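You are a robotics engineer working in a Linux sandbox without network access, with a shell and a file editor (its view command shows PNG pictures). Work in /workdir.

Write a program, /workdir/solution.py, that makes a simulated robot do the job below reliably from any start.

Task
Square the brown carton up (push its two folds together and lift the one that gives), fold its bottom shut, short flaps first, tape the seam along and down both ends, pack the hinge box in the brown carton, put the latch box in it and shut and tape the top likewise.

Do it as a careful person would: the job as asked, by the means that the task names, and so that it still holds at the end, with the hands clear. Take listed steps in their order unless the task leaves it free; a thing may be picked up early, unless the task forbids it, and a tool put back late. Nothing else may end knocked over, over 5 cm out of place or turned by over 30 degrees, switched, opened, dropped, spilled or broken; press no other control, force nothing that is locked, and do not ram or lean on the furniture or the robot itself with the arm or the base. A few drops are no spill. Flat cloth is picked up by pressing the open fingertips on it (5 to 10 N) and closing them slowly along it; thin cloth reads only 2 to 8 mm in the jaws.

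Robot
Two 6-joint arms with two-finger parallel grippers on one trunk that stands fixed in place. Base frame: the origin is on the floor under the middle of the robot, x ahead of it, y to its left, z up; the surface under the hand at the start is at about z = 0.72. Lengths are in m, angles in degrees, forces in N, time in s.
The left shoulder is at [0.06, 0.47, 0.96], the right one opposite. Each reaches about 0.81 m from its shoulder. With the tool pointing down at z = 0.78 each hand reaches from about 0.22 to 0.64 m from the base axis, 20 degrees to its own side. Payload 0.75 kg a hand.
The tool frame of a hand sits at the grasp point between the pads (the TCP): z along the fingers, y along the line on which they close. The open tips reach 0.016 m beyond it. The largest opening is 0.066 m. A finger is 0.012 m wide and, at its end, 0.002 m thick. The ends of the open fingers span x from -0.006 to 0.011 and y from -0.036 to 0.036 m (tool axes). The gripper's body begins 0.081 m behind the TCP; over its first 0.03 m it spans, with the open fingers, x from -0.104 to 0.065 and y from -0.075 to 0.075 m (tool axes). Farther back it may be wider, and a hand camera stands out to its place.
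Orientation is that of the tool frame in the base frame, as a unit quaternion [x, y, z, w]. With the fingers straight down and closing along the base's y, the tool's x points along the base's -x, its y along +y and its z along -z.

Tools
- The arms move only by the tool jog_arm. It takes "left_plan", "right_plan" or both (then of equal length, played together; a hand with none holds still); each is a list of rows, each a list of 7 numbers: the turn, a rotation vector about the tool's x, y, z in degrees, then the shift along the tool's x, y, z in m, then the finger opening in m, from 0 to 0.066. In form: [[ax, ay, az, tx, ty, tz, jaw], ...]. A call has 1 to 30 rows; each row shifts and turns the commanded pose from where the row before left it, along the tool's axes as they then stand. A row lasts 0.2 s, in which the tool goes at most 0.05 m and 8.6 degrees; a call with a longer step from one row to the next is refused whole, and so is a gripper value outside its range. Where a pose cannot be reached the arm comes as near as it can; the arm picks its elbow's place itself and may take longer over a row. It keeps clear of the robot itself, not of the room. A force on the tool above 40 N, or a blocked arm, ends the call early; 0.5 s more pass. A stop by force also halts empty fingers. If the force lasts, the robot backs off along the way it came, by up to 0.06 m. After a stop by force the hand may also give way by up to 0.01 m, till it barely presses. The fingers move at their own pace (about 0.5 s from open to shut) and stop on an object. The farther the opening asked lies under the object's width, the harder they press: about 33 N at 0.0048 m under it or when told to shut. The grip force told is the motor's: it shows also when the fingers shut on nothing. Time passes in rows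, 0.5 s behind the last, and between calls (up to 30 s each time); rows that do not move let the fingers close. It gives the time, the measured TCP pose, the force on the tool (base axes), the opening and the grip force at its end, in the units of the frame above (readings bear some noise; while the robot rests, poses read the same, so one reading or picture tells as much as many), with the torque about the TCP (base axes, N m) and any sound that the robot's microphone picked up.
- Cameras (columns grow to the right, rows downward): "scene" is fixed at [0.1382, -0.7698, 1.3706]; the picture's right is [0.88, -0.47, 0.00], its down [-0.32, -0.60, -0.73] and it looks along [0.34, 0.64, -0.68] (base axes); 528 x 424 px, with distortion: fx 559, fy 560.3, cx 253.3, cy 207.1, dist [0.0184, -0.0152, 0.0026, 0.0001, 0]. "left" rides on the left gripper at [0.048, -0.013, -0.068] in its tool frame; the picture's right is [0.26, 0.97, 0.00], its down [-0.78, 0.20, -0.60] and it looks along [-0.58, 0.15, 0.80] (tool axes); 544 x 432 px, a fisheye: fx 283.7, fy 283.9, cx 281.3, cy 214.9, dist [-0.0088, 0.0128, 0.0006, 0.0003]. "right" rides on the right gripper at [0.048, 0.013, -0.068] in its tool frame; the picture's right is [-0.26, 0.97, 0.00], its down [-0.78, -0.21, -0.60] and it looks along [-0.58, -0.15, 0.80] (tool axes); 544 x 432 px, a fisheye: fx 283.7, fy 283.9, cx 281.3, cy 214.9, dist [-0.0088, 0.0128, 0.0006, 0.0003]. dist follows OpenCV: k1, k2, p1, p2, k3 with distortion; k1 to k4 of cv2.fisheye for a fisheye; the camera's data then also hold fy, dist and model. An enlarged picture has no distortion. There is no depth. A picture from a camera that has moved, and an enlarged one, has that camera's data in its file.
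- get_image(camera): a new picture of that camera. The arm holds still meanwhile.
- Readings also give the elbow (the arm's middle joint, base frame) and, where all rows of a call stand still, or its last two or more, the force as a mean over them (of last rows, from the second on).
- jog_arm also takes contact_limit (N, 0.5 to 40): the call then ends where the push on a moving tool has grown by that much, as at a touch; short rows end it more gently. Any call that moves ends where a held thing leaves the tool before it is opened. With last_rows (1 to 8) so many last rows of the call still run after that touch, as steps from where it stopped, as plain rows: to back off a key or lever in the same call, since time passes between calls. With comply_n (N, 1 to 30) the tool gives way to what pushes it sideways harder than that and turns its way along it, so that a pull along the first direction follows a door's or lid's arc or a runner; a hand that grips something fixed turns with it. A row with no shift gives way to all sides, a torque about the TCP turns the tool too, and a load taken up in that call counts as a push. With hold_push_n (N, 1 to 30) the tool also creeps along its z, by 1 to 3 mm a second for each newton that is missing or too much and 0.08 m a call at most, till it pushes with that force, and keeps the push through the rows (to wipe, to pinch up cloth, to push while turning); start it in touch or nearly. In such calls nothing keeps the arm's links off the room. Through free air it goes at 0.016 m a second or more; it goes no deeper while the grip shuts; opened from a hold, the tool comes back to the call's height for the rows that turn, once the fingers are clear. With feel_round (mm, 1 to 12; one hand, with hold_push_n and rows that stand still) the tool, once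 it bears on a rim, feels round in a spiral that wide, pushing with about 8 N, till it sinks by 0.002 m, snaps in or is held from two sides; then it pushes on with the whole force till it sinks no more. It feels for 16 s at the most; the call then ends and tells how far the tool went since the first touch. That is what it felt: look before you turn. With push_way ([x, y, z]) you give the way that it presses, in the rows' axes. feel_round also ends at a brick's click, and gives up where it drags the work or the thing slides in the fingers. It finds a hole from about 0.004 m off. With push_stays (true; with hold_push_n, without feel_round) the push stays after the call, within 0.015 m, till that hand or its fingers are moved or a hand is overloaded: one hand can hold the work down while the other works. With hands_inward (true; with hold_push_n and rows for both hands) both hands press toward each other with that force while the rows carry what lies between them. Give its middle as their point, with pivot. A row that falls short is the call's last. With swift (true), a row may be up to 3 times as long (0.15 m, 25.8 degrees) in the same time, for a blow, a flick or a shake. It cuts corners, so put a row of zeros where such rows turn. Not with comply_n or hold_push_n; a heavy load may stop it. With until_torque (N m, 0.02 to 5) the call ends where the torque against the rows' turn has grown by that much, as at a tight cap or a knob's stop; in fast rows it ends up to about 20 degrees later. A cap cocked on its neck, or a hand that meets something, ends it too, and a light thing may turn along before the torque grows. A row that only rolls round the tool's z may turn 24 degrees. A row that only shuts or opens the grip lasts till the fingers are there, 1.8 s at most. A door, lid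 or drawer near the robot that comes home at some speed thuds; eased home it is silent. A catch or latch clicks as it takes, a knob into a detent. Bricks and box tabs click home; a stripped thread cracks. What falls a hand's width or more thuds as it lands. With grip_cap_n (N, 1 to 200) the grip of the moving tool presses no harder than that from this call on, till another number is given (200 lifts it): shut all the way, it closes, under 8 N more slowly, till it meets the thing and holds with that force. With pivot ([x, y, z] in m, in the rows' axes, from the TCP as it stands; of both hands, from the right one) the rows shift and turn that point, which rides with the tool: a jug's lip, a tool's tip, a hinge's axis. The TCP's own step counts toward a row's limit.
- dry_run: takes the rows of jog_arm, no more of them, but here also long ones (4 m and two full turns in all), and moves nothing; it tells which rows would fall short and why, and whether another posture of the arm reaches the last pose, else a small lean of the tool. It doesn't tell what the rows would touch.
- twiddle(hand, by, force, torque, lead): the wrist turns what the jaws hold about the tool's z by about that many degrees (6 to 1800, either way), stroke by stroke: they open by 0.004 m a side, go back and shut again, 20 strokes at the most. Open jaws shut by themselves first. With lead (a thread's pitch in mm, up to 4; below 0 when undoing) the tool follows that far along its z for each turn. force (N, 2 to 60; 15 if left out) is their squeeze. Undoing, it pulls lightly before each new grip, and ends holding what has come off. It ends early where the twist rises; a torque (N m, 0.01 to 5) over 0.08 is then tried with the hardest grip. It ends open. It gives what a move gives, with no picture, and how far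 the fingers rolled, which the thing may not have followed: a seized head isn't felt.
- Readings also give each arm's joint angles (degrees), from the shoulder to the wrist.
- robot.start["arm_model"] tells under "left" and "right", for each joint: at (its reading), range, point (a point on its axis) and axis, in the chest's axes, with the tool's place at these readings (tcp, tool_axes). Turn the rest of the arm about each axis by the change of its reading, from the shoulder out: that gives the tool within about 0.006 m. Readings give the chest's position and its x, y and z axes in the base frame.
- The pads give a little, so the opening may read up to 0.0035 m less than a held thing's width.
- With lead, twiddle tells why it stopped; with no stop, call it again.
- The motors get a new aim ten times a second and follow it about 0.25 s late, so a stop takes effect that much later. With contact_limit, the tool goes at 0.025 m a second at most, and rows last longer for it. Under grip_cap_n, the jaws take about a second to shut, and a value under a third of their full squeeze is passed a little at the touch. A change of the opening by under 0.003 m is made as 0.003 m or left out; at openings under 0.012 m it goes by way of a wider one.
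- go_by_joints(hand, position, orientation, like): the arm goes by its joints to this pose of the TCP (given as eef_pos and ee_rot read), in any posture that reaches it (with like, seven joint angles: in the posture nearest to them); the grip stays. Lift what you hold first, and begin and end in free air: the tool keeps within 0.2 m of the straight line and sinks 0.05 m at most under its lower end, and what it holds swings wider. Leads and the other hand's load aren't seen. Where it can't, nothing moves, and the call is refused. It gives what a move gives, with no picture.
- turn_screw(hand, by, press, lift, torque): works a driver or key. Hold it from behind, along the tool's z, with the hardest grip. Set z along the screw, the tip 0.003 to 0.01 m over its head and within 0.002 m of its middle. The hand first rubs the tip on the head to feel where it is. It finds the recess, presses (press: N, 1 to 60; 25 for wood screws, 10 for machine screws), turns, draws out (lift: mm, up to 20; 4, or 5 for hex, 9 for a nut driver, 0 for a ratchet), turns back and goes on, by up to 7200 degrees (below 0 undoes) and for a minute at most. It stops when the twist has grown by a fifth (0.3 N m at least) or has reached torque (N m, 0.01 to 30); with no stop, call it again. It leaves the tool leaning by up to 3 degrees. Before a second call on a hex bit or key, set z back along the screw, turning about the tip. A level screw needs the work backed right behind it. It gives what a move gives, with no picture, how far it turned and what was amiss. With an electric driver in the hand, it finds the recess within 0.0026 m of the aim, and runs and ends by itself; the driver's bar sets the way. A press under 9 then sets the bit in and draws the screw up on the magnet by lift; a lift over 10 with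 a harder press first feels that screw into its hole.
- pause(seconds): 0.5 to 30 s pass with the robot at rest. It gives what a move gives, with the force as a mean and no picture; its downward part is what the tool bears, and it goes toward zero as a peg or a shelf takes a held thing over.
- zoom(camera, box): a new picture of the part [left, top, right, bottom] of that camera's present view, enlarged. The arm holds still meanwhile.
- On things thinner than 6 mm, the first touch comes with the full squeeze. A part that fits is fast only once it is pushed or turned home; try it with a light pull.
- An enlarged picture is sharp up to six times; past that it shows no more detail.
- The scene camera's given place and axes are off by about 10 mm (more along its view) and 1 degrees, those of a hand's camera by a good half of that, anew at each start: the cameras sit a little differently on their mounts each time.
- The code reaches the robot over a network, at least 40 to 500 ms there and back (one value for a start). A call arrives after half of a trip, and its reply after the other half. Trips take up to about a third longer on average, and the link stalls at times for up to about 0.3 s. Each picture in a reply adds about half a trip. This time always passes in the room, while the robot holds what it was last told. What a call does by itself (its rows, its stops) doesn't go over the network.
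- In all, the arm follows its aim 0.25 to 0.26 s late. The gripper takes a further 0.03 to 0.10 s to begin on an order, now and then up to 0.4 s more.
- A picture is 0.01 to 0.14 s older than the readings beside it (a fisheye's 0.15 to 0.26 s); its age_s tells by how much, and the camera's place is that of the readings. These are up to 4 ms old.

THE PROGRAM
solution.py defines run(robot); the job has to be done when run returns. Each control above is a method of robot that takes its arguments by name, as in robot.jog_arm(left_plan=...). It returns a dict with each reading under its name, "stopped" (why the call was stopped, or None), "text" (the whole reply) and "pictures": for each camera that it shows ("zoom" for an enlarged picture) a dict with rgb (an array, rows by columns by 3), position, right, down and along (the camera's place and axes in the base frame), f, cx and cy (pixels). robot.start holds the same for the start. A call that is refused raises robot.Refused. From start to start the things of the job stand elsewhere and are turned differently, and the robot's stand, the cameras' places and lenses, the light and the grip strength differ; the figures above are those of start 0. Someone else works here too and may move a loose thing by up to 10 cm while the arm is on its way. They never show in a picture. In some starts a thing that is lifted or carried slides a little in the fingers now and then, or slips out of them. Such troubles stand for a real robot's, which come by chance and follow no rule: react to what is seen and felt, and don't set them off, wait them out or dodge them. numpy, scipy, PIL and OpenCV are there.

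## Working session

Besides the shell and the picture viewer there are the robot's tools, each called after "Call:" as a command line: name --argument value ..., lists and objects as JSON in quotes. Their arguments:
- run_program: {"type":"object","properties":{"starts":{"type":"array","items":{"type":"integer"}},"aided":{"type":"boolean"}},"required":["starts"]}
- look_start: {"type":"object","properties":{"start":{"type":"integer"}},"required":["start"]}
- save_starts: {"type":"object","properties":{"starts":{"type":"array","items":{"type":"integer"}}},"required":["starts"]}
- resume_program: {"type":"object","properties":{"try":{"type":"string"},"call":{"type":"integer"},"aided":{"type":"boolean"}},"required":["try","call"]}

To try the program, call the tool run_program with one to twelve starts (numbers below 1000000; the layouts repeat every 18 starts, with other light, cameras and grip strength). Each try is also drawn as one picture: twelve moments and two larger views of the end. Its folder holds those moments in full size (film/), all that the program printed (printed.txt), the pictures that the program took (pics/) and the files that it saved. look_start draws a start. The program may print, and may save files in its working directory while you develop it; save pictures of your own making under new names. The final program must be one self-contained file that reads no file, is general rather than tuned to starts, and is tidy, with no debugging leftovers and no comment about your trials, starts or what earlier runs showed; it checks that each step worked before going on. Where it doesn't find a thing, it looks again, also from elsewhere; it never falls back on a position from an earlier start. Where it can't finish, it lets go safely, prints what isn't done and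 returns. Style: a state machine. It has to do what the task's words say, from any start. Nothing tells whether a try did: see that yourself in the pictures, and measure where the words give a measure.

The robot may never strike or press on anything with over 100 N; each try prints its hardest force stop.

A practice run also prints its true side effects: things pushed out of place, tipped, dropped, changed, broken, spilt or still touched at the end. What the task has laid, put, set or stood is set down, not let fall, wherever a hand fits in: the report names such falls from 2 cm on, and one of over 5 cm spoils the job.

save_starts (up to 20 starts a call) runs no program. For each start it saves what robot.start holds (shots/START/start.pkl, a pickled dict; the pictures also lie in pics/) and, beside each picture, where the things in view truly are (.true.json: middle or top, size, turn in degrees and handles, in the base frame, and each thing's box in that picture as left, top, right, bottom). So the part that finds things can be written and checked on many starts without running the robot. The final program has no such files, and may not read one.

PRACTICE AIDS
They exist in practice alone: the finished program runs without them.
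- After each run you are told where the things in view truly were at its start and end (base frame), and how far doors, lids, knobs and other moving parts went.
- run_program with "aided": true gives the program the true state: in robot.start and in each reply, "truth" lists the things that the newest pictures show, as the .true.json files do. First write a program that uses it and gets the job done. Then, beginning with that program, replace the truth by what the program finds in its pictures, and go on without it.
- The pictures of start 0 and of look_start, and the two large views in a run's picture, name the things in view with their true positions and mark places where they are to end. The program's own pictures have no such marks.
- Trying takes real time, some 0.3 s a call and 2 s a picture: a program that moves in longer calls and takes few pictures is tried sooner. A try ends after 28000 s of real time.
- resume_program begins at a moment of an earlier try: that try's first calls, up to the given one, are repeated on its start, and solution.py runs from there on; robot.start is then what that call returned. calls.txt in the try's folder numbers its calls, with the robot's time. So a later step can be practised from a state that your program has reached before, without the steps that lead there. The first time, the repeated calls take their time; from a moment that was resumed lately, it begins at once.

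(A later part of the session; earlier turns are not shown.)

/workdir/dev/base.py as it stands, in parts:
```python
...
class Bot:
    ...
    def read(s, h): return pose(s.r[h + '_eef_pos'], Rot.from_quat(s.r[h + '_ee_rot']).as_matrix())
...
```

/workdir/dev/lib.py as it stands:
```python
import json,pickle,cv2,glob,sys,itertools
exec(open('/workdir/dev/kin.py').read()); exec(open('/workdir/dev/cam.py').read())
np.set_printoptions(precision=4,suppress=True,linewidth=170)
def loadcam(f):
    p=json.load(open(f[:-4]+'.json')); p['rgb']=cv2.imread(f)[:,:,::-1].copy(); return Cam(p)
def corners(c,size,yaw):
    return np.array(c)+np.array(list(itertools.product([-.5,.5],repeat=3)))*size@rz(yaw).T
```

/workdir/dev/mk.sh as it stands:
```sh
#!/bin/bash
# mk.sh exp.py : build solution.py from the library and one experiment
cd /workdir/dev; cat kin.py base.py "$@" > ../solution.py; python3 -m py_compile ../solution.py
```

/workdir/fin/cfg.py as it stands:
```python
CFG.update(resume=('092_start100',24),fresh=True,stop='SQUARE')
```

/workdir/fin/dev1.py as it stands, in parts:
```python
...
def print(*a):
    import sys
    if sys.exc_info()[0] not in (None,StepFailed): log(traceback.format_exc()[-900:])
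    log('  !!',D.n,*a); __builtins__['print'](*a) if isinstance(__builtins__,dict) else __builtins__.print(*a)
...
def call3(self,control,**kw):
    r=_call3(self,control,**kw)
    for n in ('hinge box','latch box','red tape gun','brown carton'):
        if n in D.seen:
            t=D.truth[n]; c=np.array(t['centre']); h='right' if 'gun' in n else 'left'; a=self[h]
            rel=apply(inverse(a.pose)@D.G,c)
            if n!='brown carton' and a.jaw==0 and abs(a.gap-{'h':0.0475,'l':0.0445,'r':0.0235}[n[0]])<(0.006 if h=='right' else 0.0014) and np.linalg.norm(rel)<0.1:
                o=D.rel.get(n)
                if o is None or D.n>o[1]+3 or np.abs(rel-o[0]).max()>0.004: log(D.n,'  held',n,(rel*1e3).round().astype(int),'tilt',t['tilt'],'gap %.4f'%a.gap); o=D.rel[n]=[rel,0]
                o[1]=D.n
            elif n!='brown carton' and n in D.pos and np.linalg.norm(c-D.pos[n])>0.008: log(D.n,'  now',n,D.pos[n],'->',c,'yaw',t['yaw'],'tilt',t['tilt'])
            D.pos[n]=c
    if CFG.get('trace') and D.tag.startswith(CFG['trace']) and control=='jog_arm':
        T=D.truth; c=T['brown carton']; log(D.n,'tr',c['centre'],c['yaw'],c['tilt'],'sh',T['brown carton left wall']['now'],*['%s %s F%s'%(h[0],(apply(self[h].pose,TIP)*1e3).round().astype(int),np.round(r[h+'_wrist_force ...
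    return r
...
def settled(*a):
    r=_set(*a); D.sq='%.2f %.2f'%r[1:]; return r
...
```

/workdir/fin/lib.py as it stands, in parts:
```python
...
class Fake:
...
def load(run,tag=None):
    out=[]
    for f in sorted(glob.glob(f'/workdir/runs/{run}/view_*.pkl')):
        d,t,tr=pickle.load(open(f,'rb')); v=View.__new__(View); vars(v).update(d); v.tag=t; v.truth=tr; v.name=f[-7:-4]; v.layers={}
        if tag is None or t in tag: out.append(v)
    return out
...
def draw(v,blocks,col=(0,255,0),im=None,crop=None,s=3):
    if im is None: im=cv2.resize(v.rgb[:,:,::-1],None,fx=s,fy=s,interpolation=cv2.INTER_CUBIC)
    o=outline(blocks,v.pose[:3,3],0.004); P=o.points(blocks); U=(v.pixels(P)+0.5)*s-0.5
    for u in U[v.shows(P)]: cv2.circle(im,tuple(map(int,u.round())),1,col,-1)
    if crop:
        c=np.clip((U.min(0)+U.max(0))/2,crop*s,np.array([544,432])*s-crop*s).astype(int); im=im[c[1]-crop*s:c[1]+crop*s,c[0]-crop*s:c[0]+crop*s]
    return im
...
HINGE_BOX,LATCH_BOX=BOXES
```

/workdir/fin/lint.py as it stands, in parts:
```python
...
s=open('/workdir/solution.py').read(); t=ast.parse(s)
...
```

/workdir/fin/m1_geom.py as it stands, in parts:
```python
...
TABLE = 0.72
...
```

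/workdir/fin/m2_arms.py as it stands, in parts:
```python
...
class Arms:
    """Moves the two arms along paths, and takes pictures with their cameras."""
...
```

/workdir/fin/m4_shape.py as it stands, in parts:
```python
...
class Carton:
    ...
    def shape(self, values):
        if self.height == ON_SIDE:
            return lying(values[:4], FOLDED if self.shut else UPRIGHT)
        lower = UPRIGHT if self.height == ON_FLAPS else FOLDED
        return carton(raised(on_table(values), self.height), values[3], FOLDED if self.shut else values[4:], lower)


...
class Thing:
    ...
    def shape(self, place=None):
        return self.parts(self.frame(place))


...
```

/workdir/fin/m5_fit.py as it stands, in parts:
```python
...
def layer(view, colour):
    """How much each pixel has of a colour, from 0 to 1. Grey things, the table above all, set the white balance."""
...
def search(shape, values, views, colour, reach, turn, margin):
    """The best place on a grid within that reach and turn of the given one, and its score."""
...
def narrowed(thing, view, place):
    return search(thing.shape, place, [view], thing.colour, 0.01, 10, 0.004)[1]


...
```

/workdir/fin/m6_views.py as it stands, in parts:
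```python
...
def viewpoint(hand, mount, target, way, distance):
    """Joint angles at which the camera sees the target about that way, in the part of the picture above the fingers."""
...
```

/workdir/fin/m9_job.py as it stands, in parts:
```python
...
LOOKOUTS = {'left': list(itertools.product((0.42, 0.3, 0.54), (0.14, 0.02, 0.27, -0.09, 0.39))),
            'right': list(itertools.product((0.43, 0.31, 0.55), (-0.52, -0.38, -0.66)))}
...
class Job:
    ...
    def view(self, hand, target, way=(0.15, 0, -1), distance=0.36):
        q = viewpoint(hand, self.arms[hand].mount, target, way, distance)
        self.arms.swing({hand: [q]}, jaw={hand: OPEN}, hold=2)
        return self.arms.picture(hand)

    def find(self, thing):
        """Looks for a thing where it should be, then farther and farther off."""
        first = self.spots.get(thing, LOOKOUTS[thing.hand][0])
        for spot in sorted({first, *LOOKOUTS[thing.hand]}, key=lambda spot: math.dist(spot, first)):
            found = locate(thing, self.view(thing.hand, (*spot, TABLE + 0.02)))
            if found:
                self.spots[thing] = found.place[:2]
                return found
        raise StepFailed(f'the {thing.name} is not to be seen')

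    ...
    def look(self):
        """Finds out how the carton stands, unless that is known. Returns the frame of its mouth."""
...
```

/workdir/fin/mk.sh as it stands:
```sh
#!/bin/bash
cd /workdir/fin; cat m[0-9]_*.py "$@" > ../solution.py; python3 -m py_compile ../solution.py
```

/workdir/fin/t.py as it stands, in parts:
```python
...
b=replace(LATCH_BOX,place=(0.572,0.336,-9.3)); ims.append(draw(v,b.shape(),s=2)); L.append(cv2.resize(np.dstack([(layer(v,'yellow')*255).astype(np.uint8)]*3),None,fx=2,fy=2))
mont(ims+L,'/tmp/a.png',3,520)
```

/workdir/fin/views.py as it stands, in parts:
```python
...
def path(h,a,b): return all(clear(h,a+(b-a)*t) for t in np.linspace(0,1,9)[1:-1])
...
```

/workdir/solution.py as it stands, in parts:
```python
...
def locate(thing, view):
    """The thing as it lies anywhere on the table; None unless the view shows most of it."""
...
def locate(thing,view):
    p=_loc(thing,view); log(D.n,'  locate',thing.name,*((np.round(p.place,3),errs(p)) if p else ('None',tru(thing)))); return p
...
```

```bash
cd /workdir/fin; sed -n 1,125p m5_fit.py; sed -n 60,178p m7_hands.py
```

```text
# ---------------------------------------------------------------- fitting shapes to pictures

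CARD_COLOURS = ('lit card', 'card')  # in a glare, card shows white


def ramp(value, low, high):
    return np.clip((value - low) / (high - low), 0, 1)


def layer(view, colour):
    """How much each pixel has of a colour, from 0 to 1. Grey things, the table above all, set the white balance."""
    if not view.layers:
        rgb = cv2.GaussianBlur(view.rgb.astype(np.float32), (0, 0), 0.7)
        grey = rgb[(rgb.min(2) > 35) & (rgb.max(2) < 220) & (rgb.min(2) > 0.72 * rgb.max(2))]
        r, g, b = np.moveaxis(rgb * (np.median(grey[:, 1:2] / grey, 0) if len(grey) else 1), 2, 0)

        def over(one, other):
            return (one - other) / (one + other + 30)

        def filled(tint):
            return cv2.morphologyEx(tint, cv2.MORPH_CLOSE, cv2.getStructuringElement(cv2.MORPH_ELLIPSE, (7, 7)))

        card, blue, white = ramp(over(r, b), 0.06, 0.16), ramp(over(b, r), 0.1, 0.22), ramp(rgb.max(2), 175, 215)
        by_blue = cv2.dilate(blue, np.ones((31, 31)))
        view.layers = {'bright': (rgb[..., 0] + rgb[..., 1]) / 300,
                       'reddish': np.log(r + 25),
                       'bluish': np.log(b + 25),
                       'card': card,
                       'lit card': np.maximum(card, white),
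                       'yellow': filled(np.maximum(card, 0.6 * white * (1 - by_blue))),
                       'blue': filled(np.maximum(blue, 0.6 * white * by_blue)),
                       'red': filled(ramp(over(r, g), 0.08, 0.2) * ramp(over(g, b), 0.13, 0.07)),
                       'pure yellow': ramp(over(g, b) - over(r, g), 0.13, 0.2),
                       'pure blue': blue}
    return view.layers[colour]


def lookup(image, pixels, order=1):
    return map_coordinates(image, [pixels[..., 1], pixels[..., 0]], order=order, prefilter=False)


@dataclass
class Match:
    """Where the points of an outline were found in a picture, and how many were looked for."""
    edges: Outline
    pixels: np.ndarray
    normals: np.ndarray
    sought: int

    def misses(self, view, blocks):
        return ((view.pixels(self.edges.points(blocks)) - self.pixels) * self.normals).sum(1)


def match(view, blocks, colour, radius):
    """Looks across the outline, so many pixels to each side, for the place where the colour ends."""
    edges = outline(blocks, view.pose[:3, 3])
    edges = edges[view.shows(edges.points(blocks))]
    points = edges.points(blocks)
    pixels = view.pixels(points)
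    normals = unit(view.pixels(points + edges.outward * 1e-3) - pixels)
    steps = np.arange(-radius - 2, radius + 2.1, 0.5)
    profile = lookup(layer(view, colour), pixels[:, None] + normals[:, None] * steps[:, None])
    drop, steps = profile[:, :-6] - profile[:, 6:], steps[3:-3]
    best = 1 + np.argmax((drop * (1 - 0.3 * np.abs(steps) / radius))[:, 1:-1], 1)
    before, peak, after = (drop[np.arange(len(best)), best + i] for i in (-1, 0, 1))
    along = steps[best] + 0.25 * np.clip((before - after) / np.minimum(before - 2 * peak + after, -1e-6), -1, 1)
    found = peak > 0.3
    return Match(edges[found], (pixels + normals * along[:, None])[found], normals[found], len(found))


def solve(misses, values, expected, spread, tolerance):
    """One robust least-squares step; the values are drawn toward the expected ones as their spread allows."""
    now, step = misses(values), np.zeros(len(values))
    slope = np.column_stack([(misses(values + 1e-3 * nudge) - now) / 1e-3 for nudge in np.diag(spread)])
    for scale in tolerance * np.array([4, 2, 1, 1, 1]):
        weighted = slope.T / (1 + ((now + slope @ step) / scale) ** 2)
        step = -np.linalg.solve(weighted @ slope + np.eye(len(values)), weighted @ now + (values - expected) / spread)
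    return values + step * spread


def agreement(view, blocks, colour, radius=2):
    """How many points of the outline lie on an edge in the picture, and how many are in view."""
    found = match(view, blocks, colour, radius)
    return np.array([(np.abs(found.misses(view, blocks)) < radius).sum(), found.sought])


def refine(shape, values, spread, views, colour, radii):
    values = expected = np.array(values, float)
    for radius in radii:
        matches = [match(view, shape(values), colour, radius) for view in views]

        def misses(trial):
            blocks = shape(trial)
            return np.concatenate([found.misses(view, blocks) for view, found in zip(views, matches)])

        values = solve(misses, values, expected, np.array(spread), max(0.7, radius / 4))
    return values


def contrast(view, blocks, colour, margin, shifts=np.zeros((1, 3))):
    """For each shift of a shape: by how much more the colour shows just inside its outline than just outside."""
    edges = outline(blocks, view.pose[:3, 3])
    edges = edges[::max(1, len(edges.block) // 60)]
    points = edges.points(blocks) + shifts[:, None]
    inner, outer = (lookup(layer(view, colour), view.pixels(points + edges.outward * side), 0)
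                    for side in (-margin, margin))
    return (inner - outer).mean(1)


def search(shape, values, views, colour, reach, turn, margin):
    """The best place on a grid within that reach and turn of the given one, and its score."""
    radius = max(np.linalg.norm(frame[:2, 3] - values[:2]) + max(half) for frame, half in shape(values))
    steps = np.linspace(-reach, reach, 2 * math.ceil(reach / margin / 1.3) + 1)
    shifts = np.array([(x, y, 0) for x in steps for y in steps])
    best = (-1, values)
    for by in np.linspace(-turn, turn, 2 * math.ceil(math.radians(turn) * radius / margin / 1.3) + 1):
        trial = np.array(values, float)
        trial[2] += by
        scores = np.mean([contrast(view, shape(trial), colour, margin, shifts) for view in views], 0)
        trial[:2] += shifts[scores.argmax(), :2]
        if scores.max() > best[0]:
            best = (scores.max(), trial)
    return best



def spreading_long(side, angle):
    return on_flap(long_hinge(side, 0.008), leaning(side, 30, -12), angle, 0.055, 0.0, -1)


def shoving(side, gap=0.0):
    return at([side * (END + gap + 0.002), 0, -0.022], leaning(side, 26, 90 * side))


def turning(side, tilt, axis, ends, gap=0.0):
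    """Holding the carton by its end walls, tilted about an axis (y, z), with its lowest edge just on the table.

    The right hand's open tips turn it, the left hand's shut ones are its pivot. ends are the heights of its two ends.
    """
    edges = np.array([(0, y, z) for y in (-SHORT - CARD, SHORT + CARD) for z in ends]) @ rx(tilt).T
    point = rx(tilt) @ [side * (END + gap), *axis] - UP * edges[:, 2].min()
    if side > 0:
        return touching(point, [1, 0, 0], leaning(1, 42, 90))
    return touching(point, [-1, 0, 0], rx(tilt + 12) @ ry(14 * cos(tilt + 12)) @ pointing([1, 0, 0], [0, -1, 0]))


def rolling(x, z, rake):
    """The pose of the gun with its roller there in the plane of the seam, raked forward by that angle."""
    return at([x, 0.004, z], ry(rake) @ pointing([0, 1, 0], [-1, 0, 0]), ROLLER)


def straddling(x, z):
    """Open fingertips that hold both long flaps down."""
    return touching([x, 0, z], UP, leaning(1, 42))


def beside_seam(z):
    """Shut fingertips that hold the carton from the far side, out of the gun's way."""
    return at([0.04, -0.056, z + 0.0056], rx(41) @ ry(18) @ rz(-90) @ DOWN)


def way_to(thing, grip):
    """The hand's poses on its way to a thing: for a look, for a look from close by, and on into the grip."""
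    if thing == GUN:
        offsets = [-0.02, 0, 0.16], [-0.02, 0, 0.065], [-0.012, 0, 0.012], [0, 0, 0]
        return [thing.frame() @ shifted(grip, by) for by in offsets]
    return [thing.frame() @ backed(grip, by) for by in (HOVER, 0.045, 0.012, 0)]


def sliding(gun, place):
    """A grip for sliding the gun to a place, and where it gets to with that one grip."""
    turn = wrap(place[2] - gun.place[2])
    for most, flip in itertools.product((90, 45), (0, 180)):
        end = replace(gun, place=(*place[:2], gun.place[2] + np.clip(turn, -most, most)))
        grip = at([-0.07, 0.017, -0.012] if gun.tipped else [-0.0475, -0.017, -0.012], DOWN @ rz(flip))
        if easy_path('right', way_to(gun, grip) + way_to(end, grip)[::-1]):
            return grip, end
    raise StepFailed('the tape gun is out of reach')


def righting(gun):
    """The hand's path that turns a tipped gun over. Lifted by its butt, the gun swings in the jaws and hangs nose down.

    A nod of the hand sets it plumb. After half a turn, another nod brings its nose forward, and it is laid down again.
    """
    def hand(ahead, up, nod=0, yaw=0):
        return gun.frame() @ pose(BUTT_GRIP[:3, 3] + [ahead, 0, up], ry(-nod) @ rz(yaw) @ DOWN)

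    length, ahead, up = 0.278, 0.15, 0.32
    slopes = np.arange(0, 61, 10)
    arc = [(2 * ahead * (1 - cos(slope)), length * sin(slope)) for slope in slopes]
    return ([hand(*point) for point in arc[1:]] + [hand(ahead, up, nod) for nod in (0, 30)]
            + [hand(ahead, up, 0, yaw) for yaw in range(0, 181, 45)] + [hand(ahead, up, 30, 180)]
            + [hand(*point, slope / 2, 180) for point, slope in zip(arc, slopes)][::-1])


def carrying(box, beds, tilts=(0, 14, -14, 28, -28, 36, -36), along=0.0):
    """A grip for a box, the handiest of some frames to set it down on, and the left hand's pose for that.

    Where the box is hard to reach, the hand comes at it askew, and it turns in line as the jaws shut.
    """
    def grip_with(axes):
        return at([along, 0, box.height / 2 - 0.017], axes @ DOWN)

    choices = []
    for tilt in tilts:
        puts = [(bed, raised(bed, box.height / 2) @ grip_with(ry(-tilt))) for bed in beds]
        puts = [(bed, put, easy_joints('left', put)) for bed, put in puts]
        for yaw, lean, flip in itertools.product((0, 10, -10, 20, -20), (0, 10, -10, 18, -18), (0, 180)):
            grip = pose(axes=rz(flip)) @ grip_with(rz(yaw) @ rx(lean) @ ry(-tilt))
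            hover, *_, taking = way_to(box, grip)
            first = easy_joints('left', taking, 0.588)
            if first is not None and easy_joints('left', hover, 0.588) is not None:
                reach = max(np.linalg.norm(stretch('left', taking)) - 0.55, 0)
                cost = abs(yaw) + 2 * abs(lean) + 0.4 * abs(tilt) + 400 * reach + 0.03 * np.abs(first - REST).sum()
                choices += [(cost + 0.03 * np.abs(first - last).sum() + 40 * apart(taking, put)[0], grip, bed, put)
                            for bed, put, last in puts if last is not None]
    if not choices:
        raise StepFailed(f'the {box.name} is out of reach')
    return min(choices, key=lambda choice: choice[0])[1:]


def nudging(box):
    """A hand, and the path on which its shut fingertips slide a box by its top toward where it can be gripped.

    The hand leans no more than it must: outward to a far box, or back to one that lies by the arms' stand.
    """
    def reaching(hand, point, heading, roll):
        for lean in range(0, 61, 2):
            target = touching(point, UP, rz(heading) @ ry(-lean) @ rz(roll) @ DOWN)
            if all(easy_joints(hand, raised(target, up), 0.597) is not None for up in (0, HOVER)):
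                return target
        return None

    for along, hand in itertools.product((0, 0.02, -0.02, 0.04, -0.04), SIDE):
        top = apply(box.frame(), [along, 0, box.height / 2])
        way, outward = unit(np.append(HANDY - top[:2], 0)), top - shoulder(hand)
        for heading, roll in ((math.degrees(math.atan2(outward[1], outward[0])), 0), (180, 180)):
            path = [reaching(hand, top + way * by, heading, roll) for by in np.linspace(-0.003, 0.07, 7)]
            if all(target is not None for target in path):
                return hand, path
    raise StepFailed(f'the {box.name} is out of reach')
```

```bash
cd /workdir/fin; export OMP_NUM_THREADS=1; ls /workdir/runs | tail -18; grep -n "locate" /workdir/runs/096*/log.txt | cut -c1-170 | head -20
cat > t21.py <<'E'
from lib import *
run=glob.glob('/workdir/runs/096*')[0].split('/')[-1]
vs={int(v.name):v for v in load(run)}
for n,v in vs.items():
    if n>34: break
    t=v.truth.get('latch box')
    th=LATCH_BOX
    seeds = [(x, y, 0) for x in np.arange(0.22, 0.7, 0.14) for y in np.arange(-0.3, 0.5, 0.14)]
    if v.hand!='left': continue
    out=[]
    for stance in (replace(th,tipped=False),replace(th,tipped=True)):
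        rough=[search(stance.shape, seed, [v], th.colour, 0.07, 90, 0.009) for seed in seeds]
        for score, place in sorted(rough, key=lambda one: -one[0])[:1]:
            f,iv,oe=settled(stance,v,narrowed(stance,v,place),3)
            out.append((stance.tipped,round(score,2),np.round(f.place,3),round(iv,2),round(oe,2)))
    print(n,v.tag,out,t and t['centre'])
E
python3 t21.py
```

```text
091_start100
091_start101
091_start102
091_start103
091_start104
091_start105
091_start106
091_start107
091_start108
091_start109
092_start100
092_start102
092_start104
092_start108
093_start102
094_start104
095_start102
096_start100
2:27   locate hinge box [ 0.299  0.333 -0.165] err -2.1 1.5 -0.8
3:29   locate latch box None true [   0.655    0.072 -105.413] z 0.737 tilt 0
4:31   locate latch box [ 0.649  0.074 75.841] err -5.5 1.9 1.3 !! true [   0.655    0.072 -105.413] z 0.737 tilt 0 tipped True
8:41   locate hinge box [0.3   0.332 0.396] err -1.7 0.5 -0.2
9:43   locate latch box [ 0.611  0.103 72.096] err 1.0 1.2 -0.5
16:61   locate hinge box [0.3   0.333 0.514] err -1.6 1.4 -0.1
17:63   locate latch box [ 0.541  0.296 84.548] err -0.7 2.9 -0.0
24:79   locate tape gun [ 0.419 -0.592  0.783] err 1.7 2.4 0.2
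30:91   locate tape gun [ 0.431 -0.55   7.785] err 1.1 1.5 0.2
27 PARK_BOXES/bottom [(False, np.float32(0.66), array([0.359, 0.043, 5.737]), np.float64(0.83), np.float64(0.65)), (True, np.float32(0.67), array([0.357, 0.048, 5.734]), np.float64(0.83), np.float64(0.65))] [0.653, 0.075, 0.737]
29 PARK_BOXES/bottom [(False, np.float32(0.68), array([0.36 , 0.043, 5.656]), np.float64(0.87), np.float64(0.62)), (True, np.float32(0.68), array([0.358, 0.048, 5.858]), np.float64(0.87), np.float64(0.62))] [0.653, 0.075, 0.737]
31 PARK_BOXES/bottom [(False, np.float32(0.68), array([ 0.658,  0.069, 72.499]), np.float64(1.0), np.float64(0.56)), (True, np.float32(0.7), array([ 0.649,  0.074, 75.841]), np.float64(1.0), np.float64(0.85))] [0.653, 0.075, 0.737]
```

```bash
cd /workdir/fin; export OMP_NUM_THREADS=1; cat > t22.py <<'E'
from lib import *
vs={int(v.name):v for v in load('096_start100')}
v=vs[31]
a=replace(LATCH_BOX,tipped=False,place=(0.655,0.072,74.6)); b=replace(LATCH_BOX,tipped=True,place=(0.649,0.074,75.84))
im1=draw(v,a.shape(),crop=50,s=5); im2=draw(v,b.shape(),crop=50,s=5)
L=(layer(v,'yellow')*255).astype(np.uint8)
im3=draw(v,a.shape(),im=cv2.resize(np.dstack([L]*3),None,fx=5,fy=5),crop=50,s=5)
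cv2.imwrite('/tmp/a.png',np.vstack([np.hstack([im1,im2,im3]),np.hstack([cv2.resize(v.rgb[:,:,::-1],(630,500)),np.zeros((500,870,3),np.uint8)])]))
E
python3 t22.py
```

```text
(no output)
```

View /tmp/a.png

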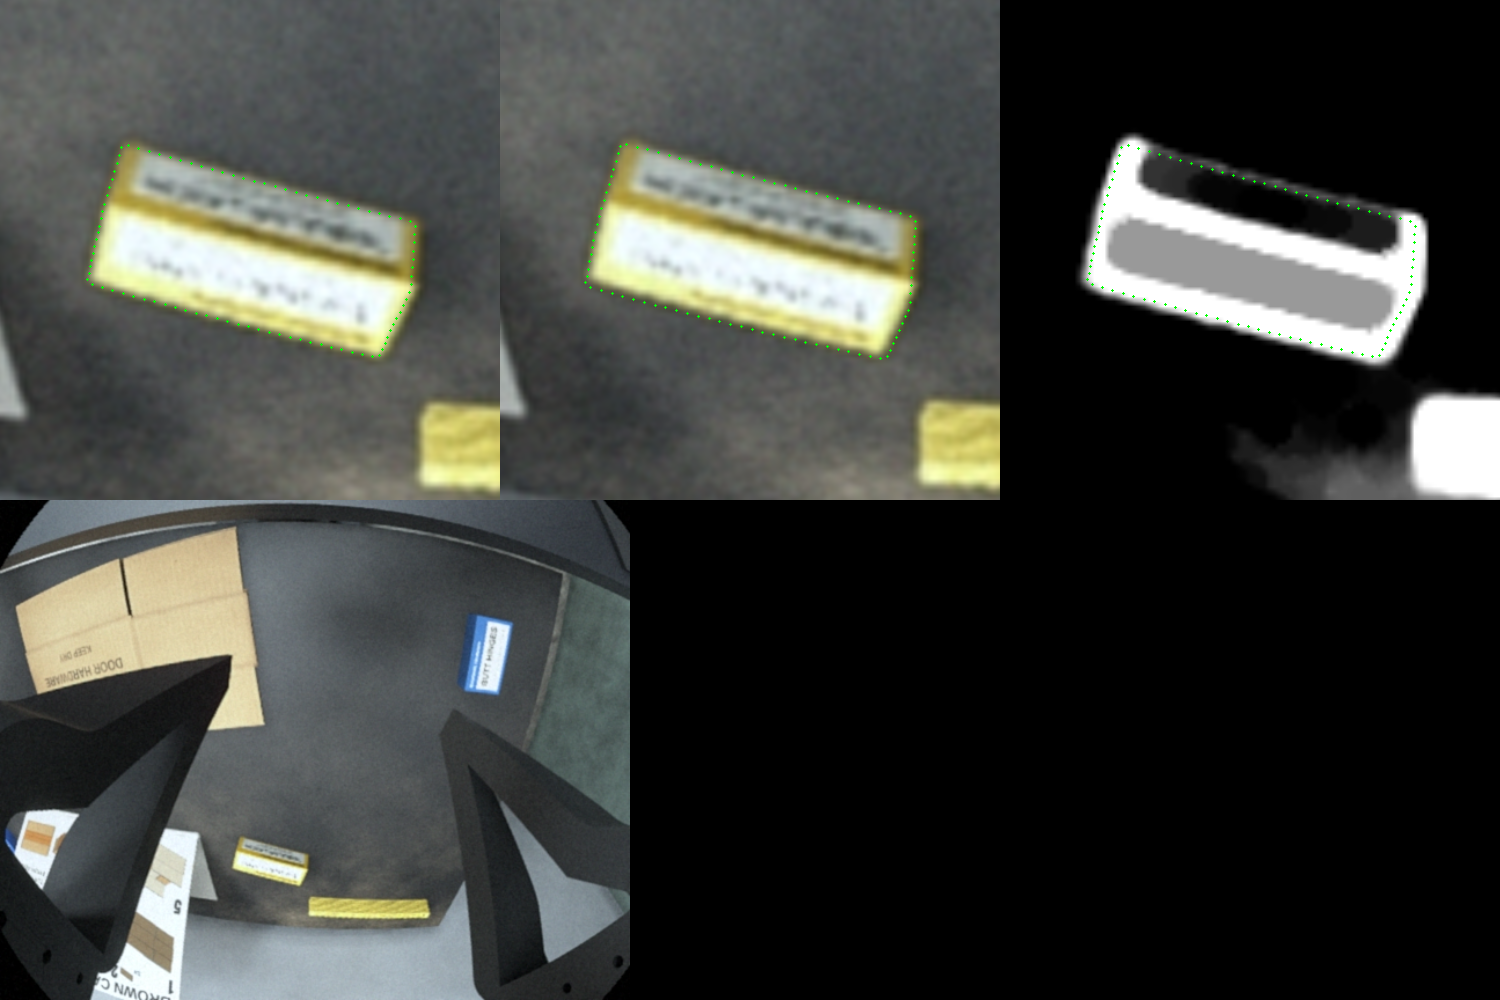

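```bash
cd /workdir/fin; export OMP_NUM_THREADS=1; cat > t23.py <<'E'
from lib import *
a=Arms(Fake(0))
for hand,ys in (('left',np.arange(-0.3,0.61,0.1)),('right',np.arange(-0.85,-0.04,0.1))):
    print(hand,np.round(ys,2))
    for x in np.arange(0.12,0.76,0.07):
        row=''
        for y in ys:
            try: viewpoint(hand,a[hand].mount,(x,y,TABLE+0.02),(0.15,0,-1),0.36); row+=' o'
            except StepFailed: row+=' .'
        print('%.2f'%x,row)
E
python3 t23.py
```

```text
left [-0.3 -0.2 -0.1  0.   0.1  0.2  0.3  0.4  0.5  0.6]
0.12  o o o o o o o o o o
0.19  o o o o o o o o o o
0.26  o o o o o o o o o o
0.33  o o o o o o o o o o
0.40  o o o o o o o o o o
0.47  o o o o o o o o o o
0.54  o o o o o o o o o o
0.61  . o o o o o o o o o
0.68  . o o o o o o o o o
0.75  . . o o o o o o o o
right [-0.85 -0.75 -0.65 -0.55 -0.45 -0.35 -0.25 -0.15 -0.05]
0.12  o o o o o o o o o
0.19  o o o o o o o o o
0.26  o o o o o o o o o
0.33  o o o o o o o o o
0.40  o o o o o o o o o
0.47  o o o o o o o o o
0.54  o o o o o o o o o
0.61  o o o o o o o o o
0.68  o o o o o o o o o
0.75  o o o o o o o o o
```

```bash
cd /workdir/fin; export OMP_NUM_THREADS=1; cat > /tmp/e.py <<'E'
import sys; sys.path.insert(0,'/workdir/fin')
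p='/workdir/fin/m9_job.py'; s=open(p).read()
old='''        """Looks for a thing where it should be, then farther and farther off."""
        first = self.spots.get(thing, LOOKOUTS[thing.hand][0])
        for spot in sorted({first, *LOOKOUTS[thing.hand]}, key=lambda spot: math.dist(spot, first)):
            found = locate(thing, self.view(thing.hand, (*spot, TABLE + 0.02)))
            if found:
'''
new='''        """Looks for a thing where it should be, then farther and farther off. One seen far aside gets a second look."""
        def look_at(spot):
            return locate(thing, self.view(thing.hand, (*spot, TABLE + 0.02)))

        first = self.spots.get(thing, LOOKOUTS[thing.hand][0])
        for spot in sorted({first, *LOOKOUTS[thing.hand]}, key=lambda spot: math.dist(spot, first)):
            found = look_at(spot)
            if found and math.dist(found.place[:2], spot) > 0.18:
                found = look_at(found.place[:2]) or found
            if found:
'''
assert s.count(old)==1; open(p,'w').write(s.replace(old,new))
E
python3 /tmp/e.py; echo "CFG.update()" > cfg.py; ./mk.sh; python3 lint.py; awk 'length>120' ../solution.py | wc -l; cp ../solution.py solution_097.txt; cp -r /workdir/fin /workdir/fin_bak_0730
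```

```text
unused def run
unused def __init__
unused def __init__
unused def __getitem__
unused def __init__
unused def __getitem__
unused def __init__
unused def __init__
unused def __init__
unused def calibrate
unused def park_boxes
unused def fetch_flat
unused def ready_gun
unused def recalibrate
unused def stand_up
unused def pack
unused def tape
unused def return_gun
lines 1925 longest [119, 119, 120, 120, 120, 120, 120, 120] over 120: 0
[]
0
```

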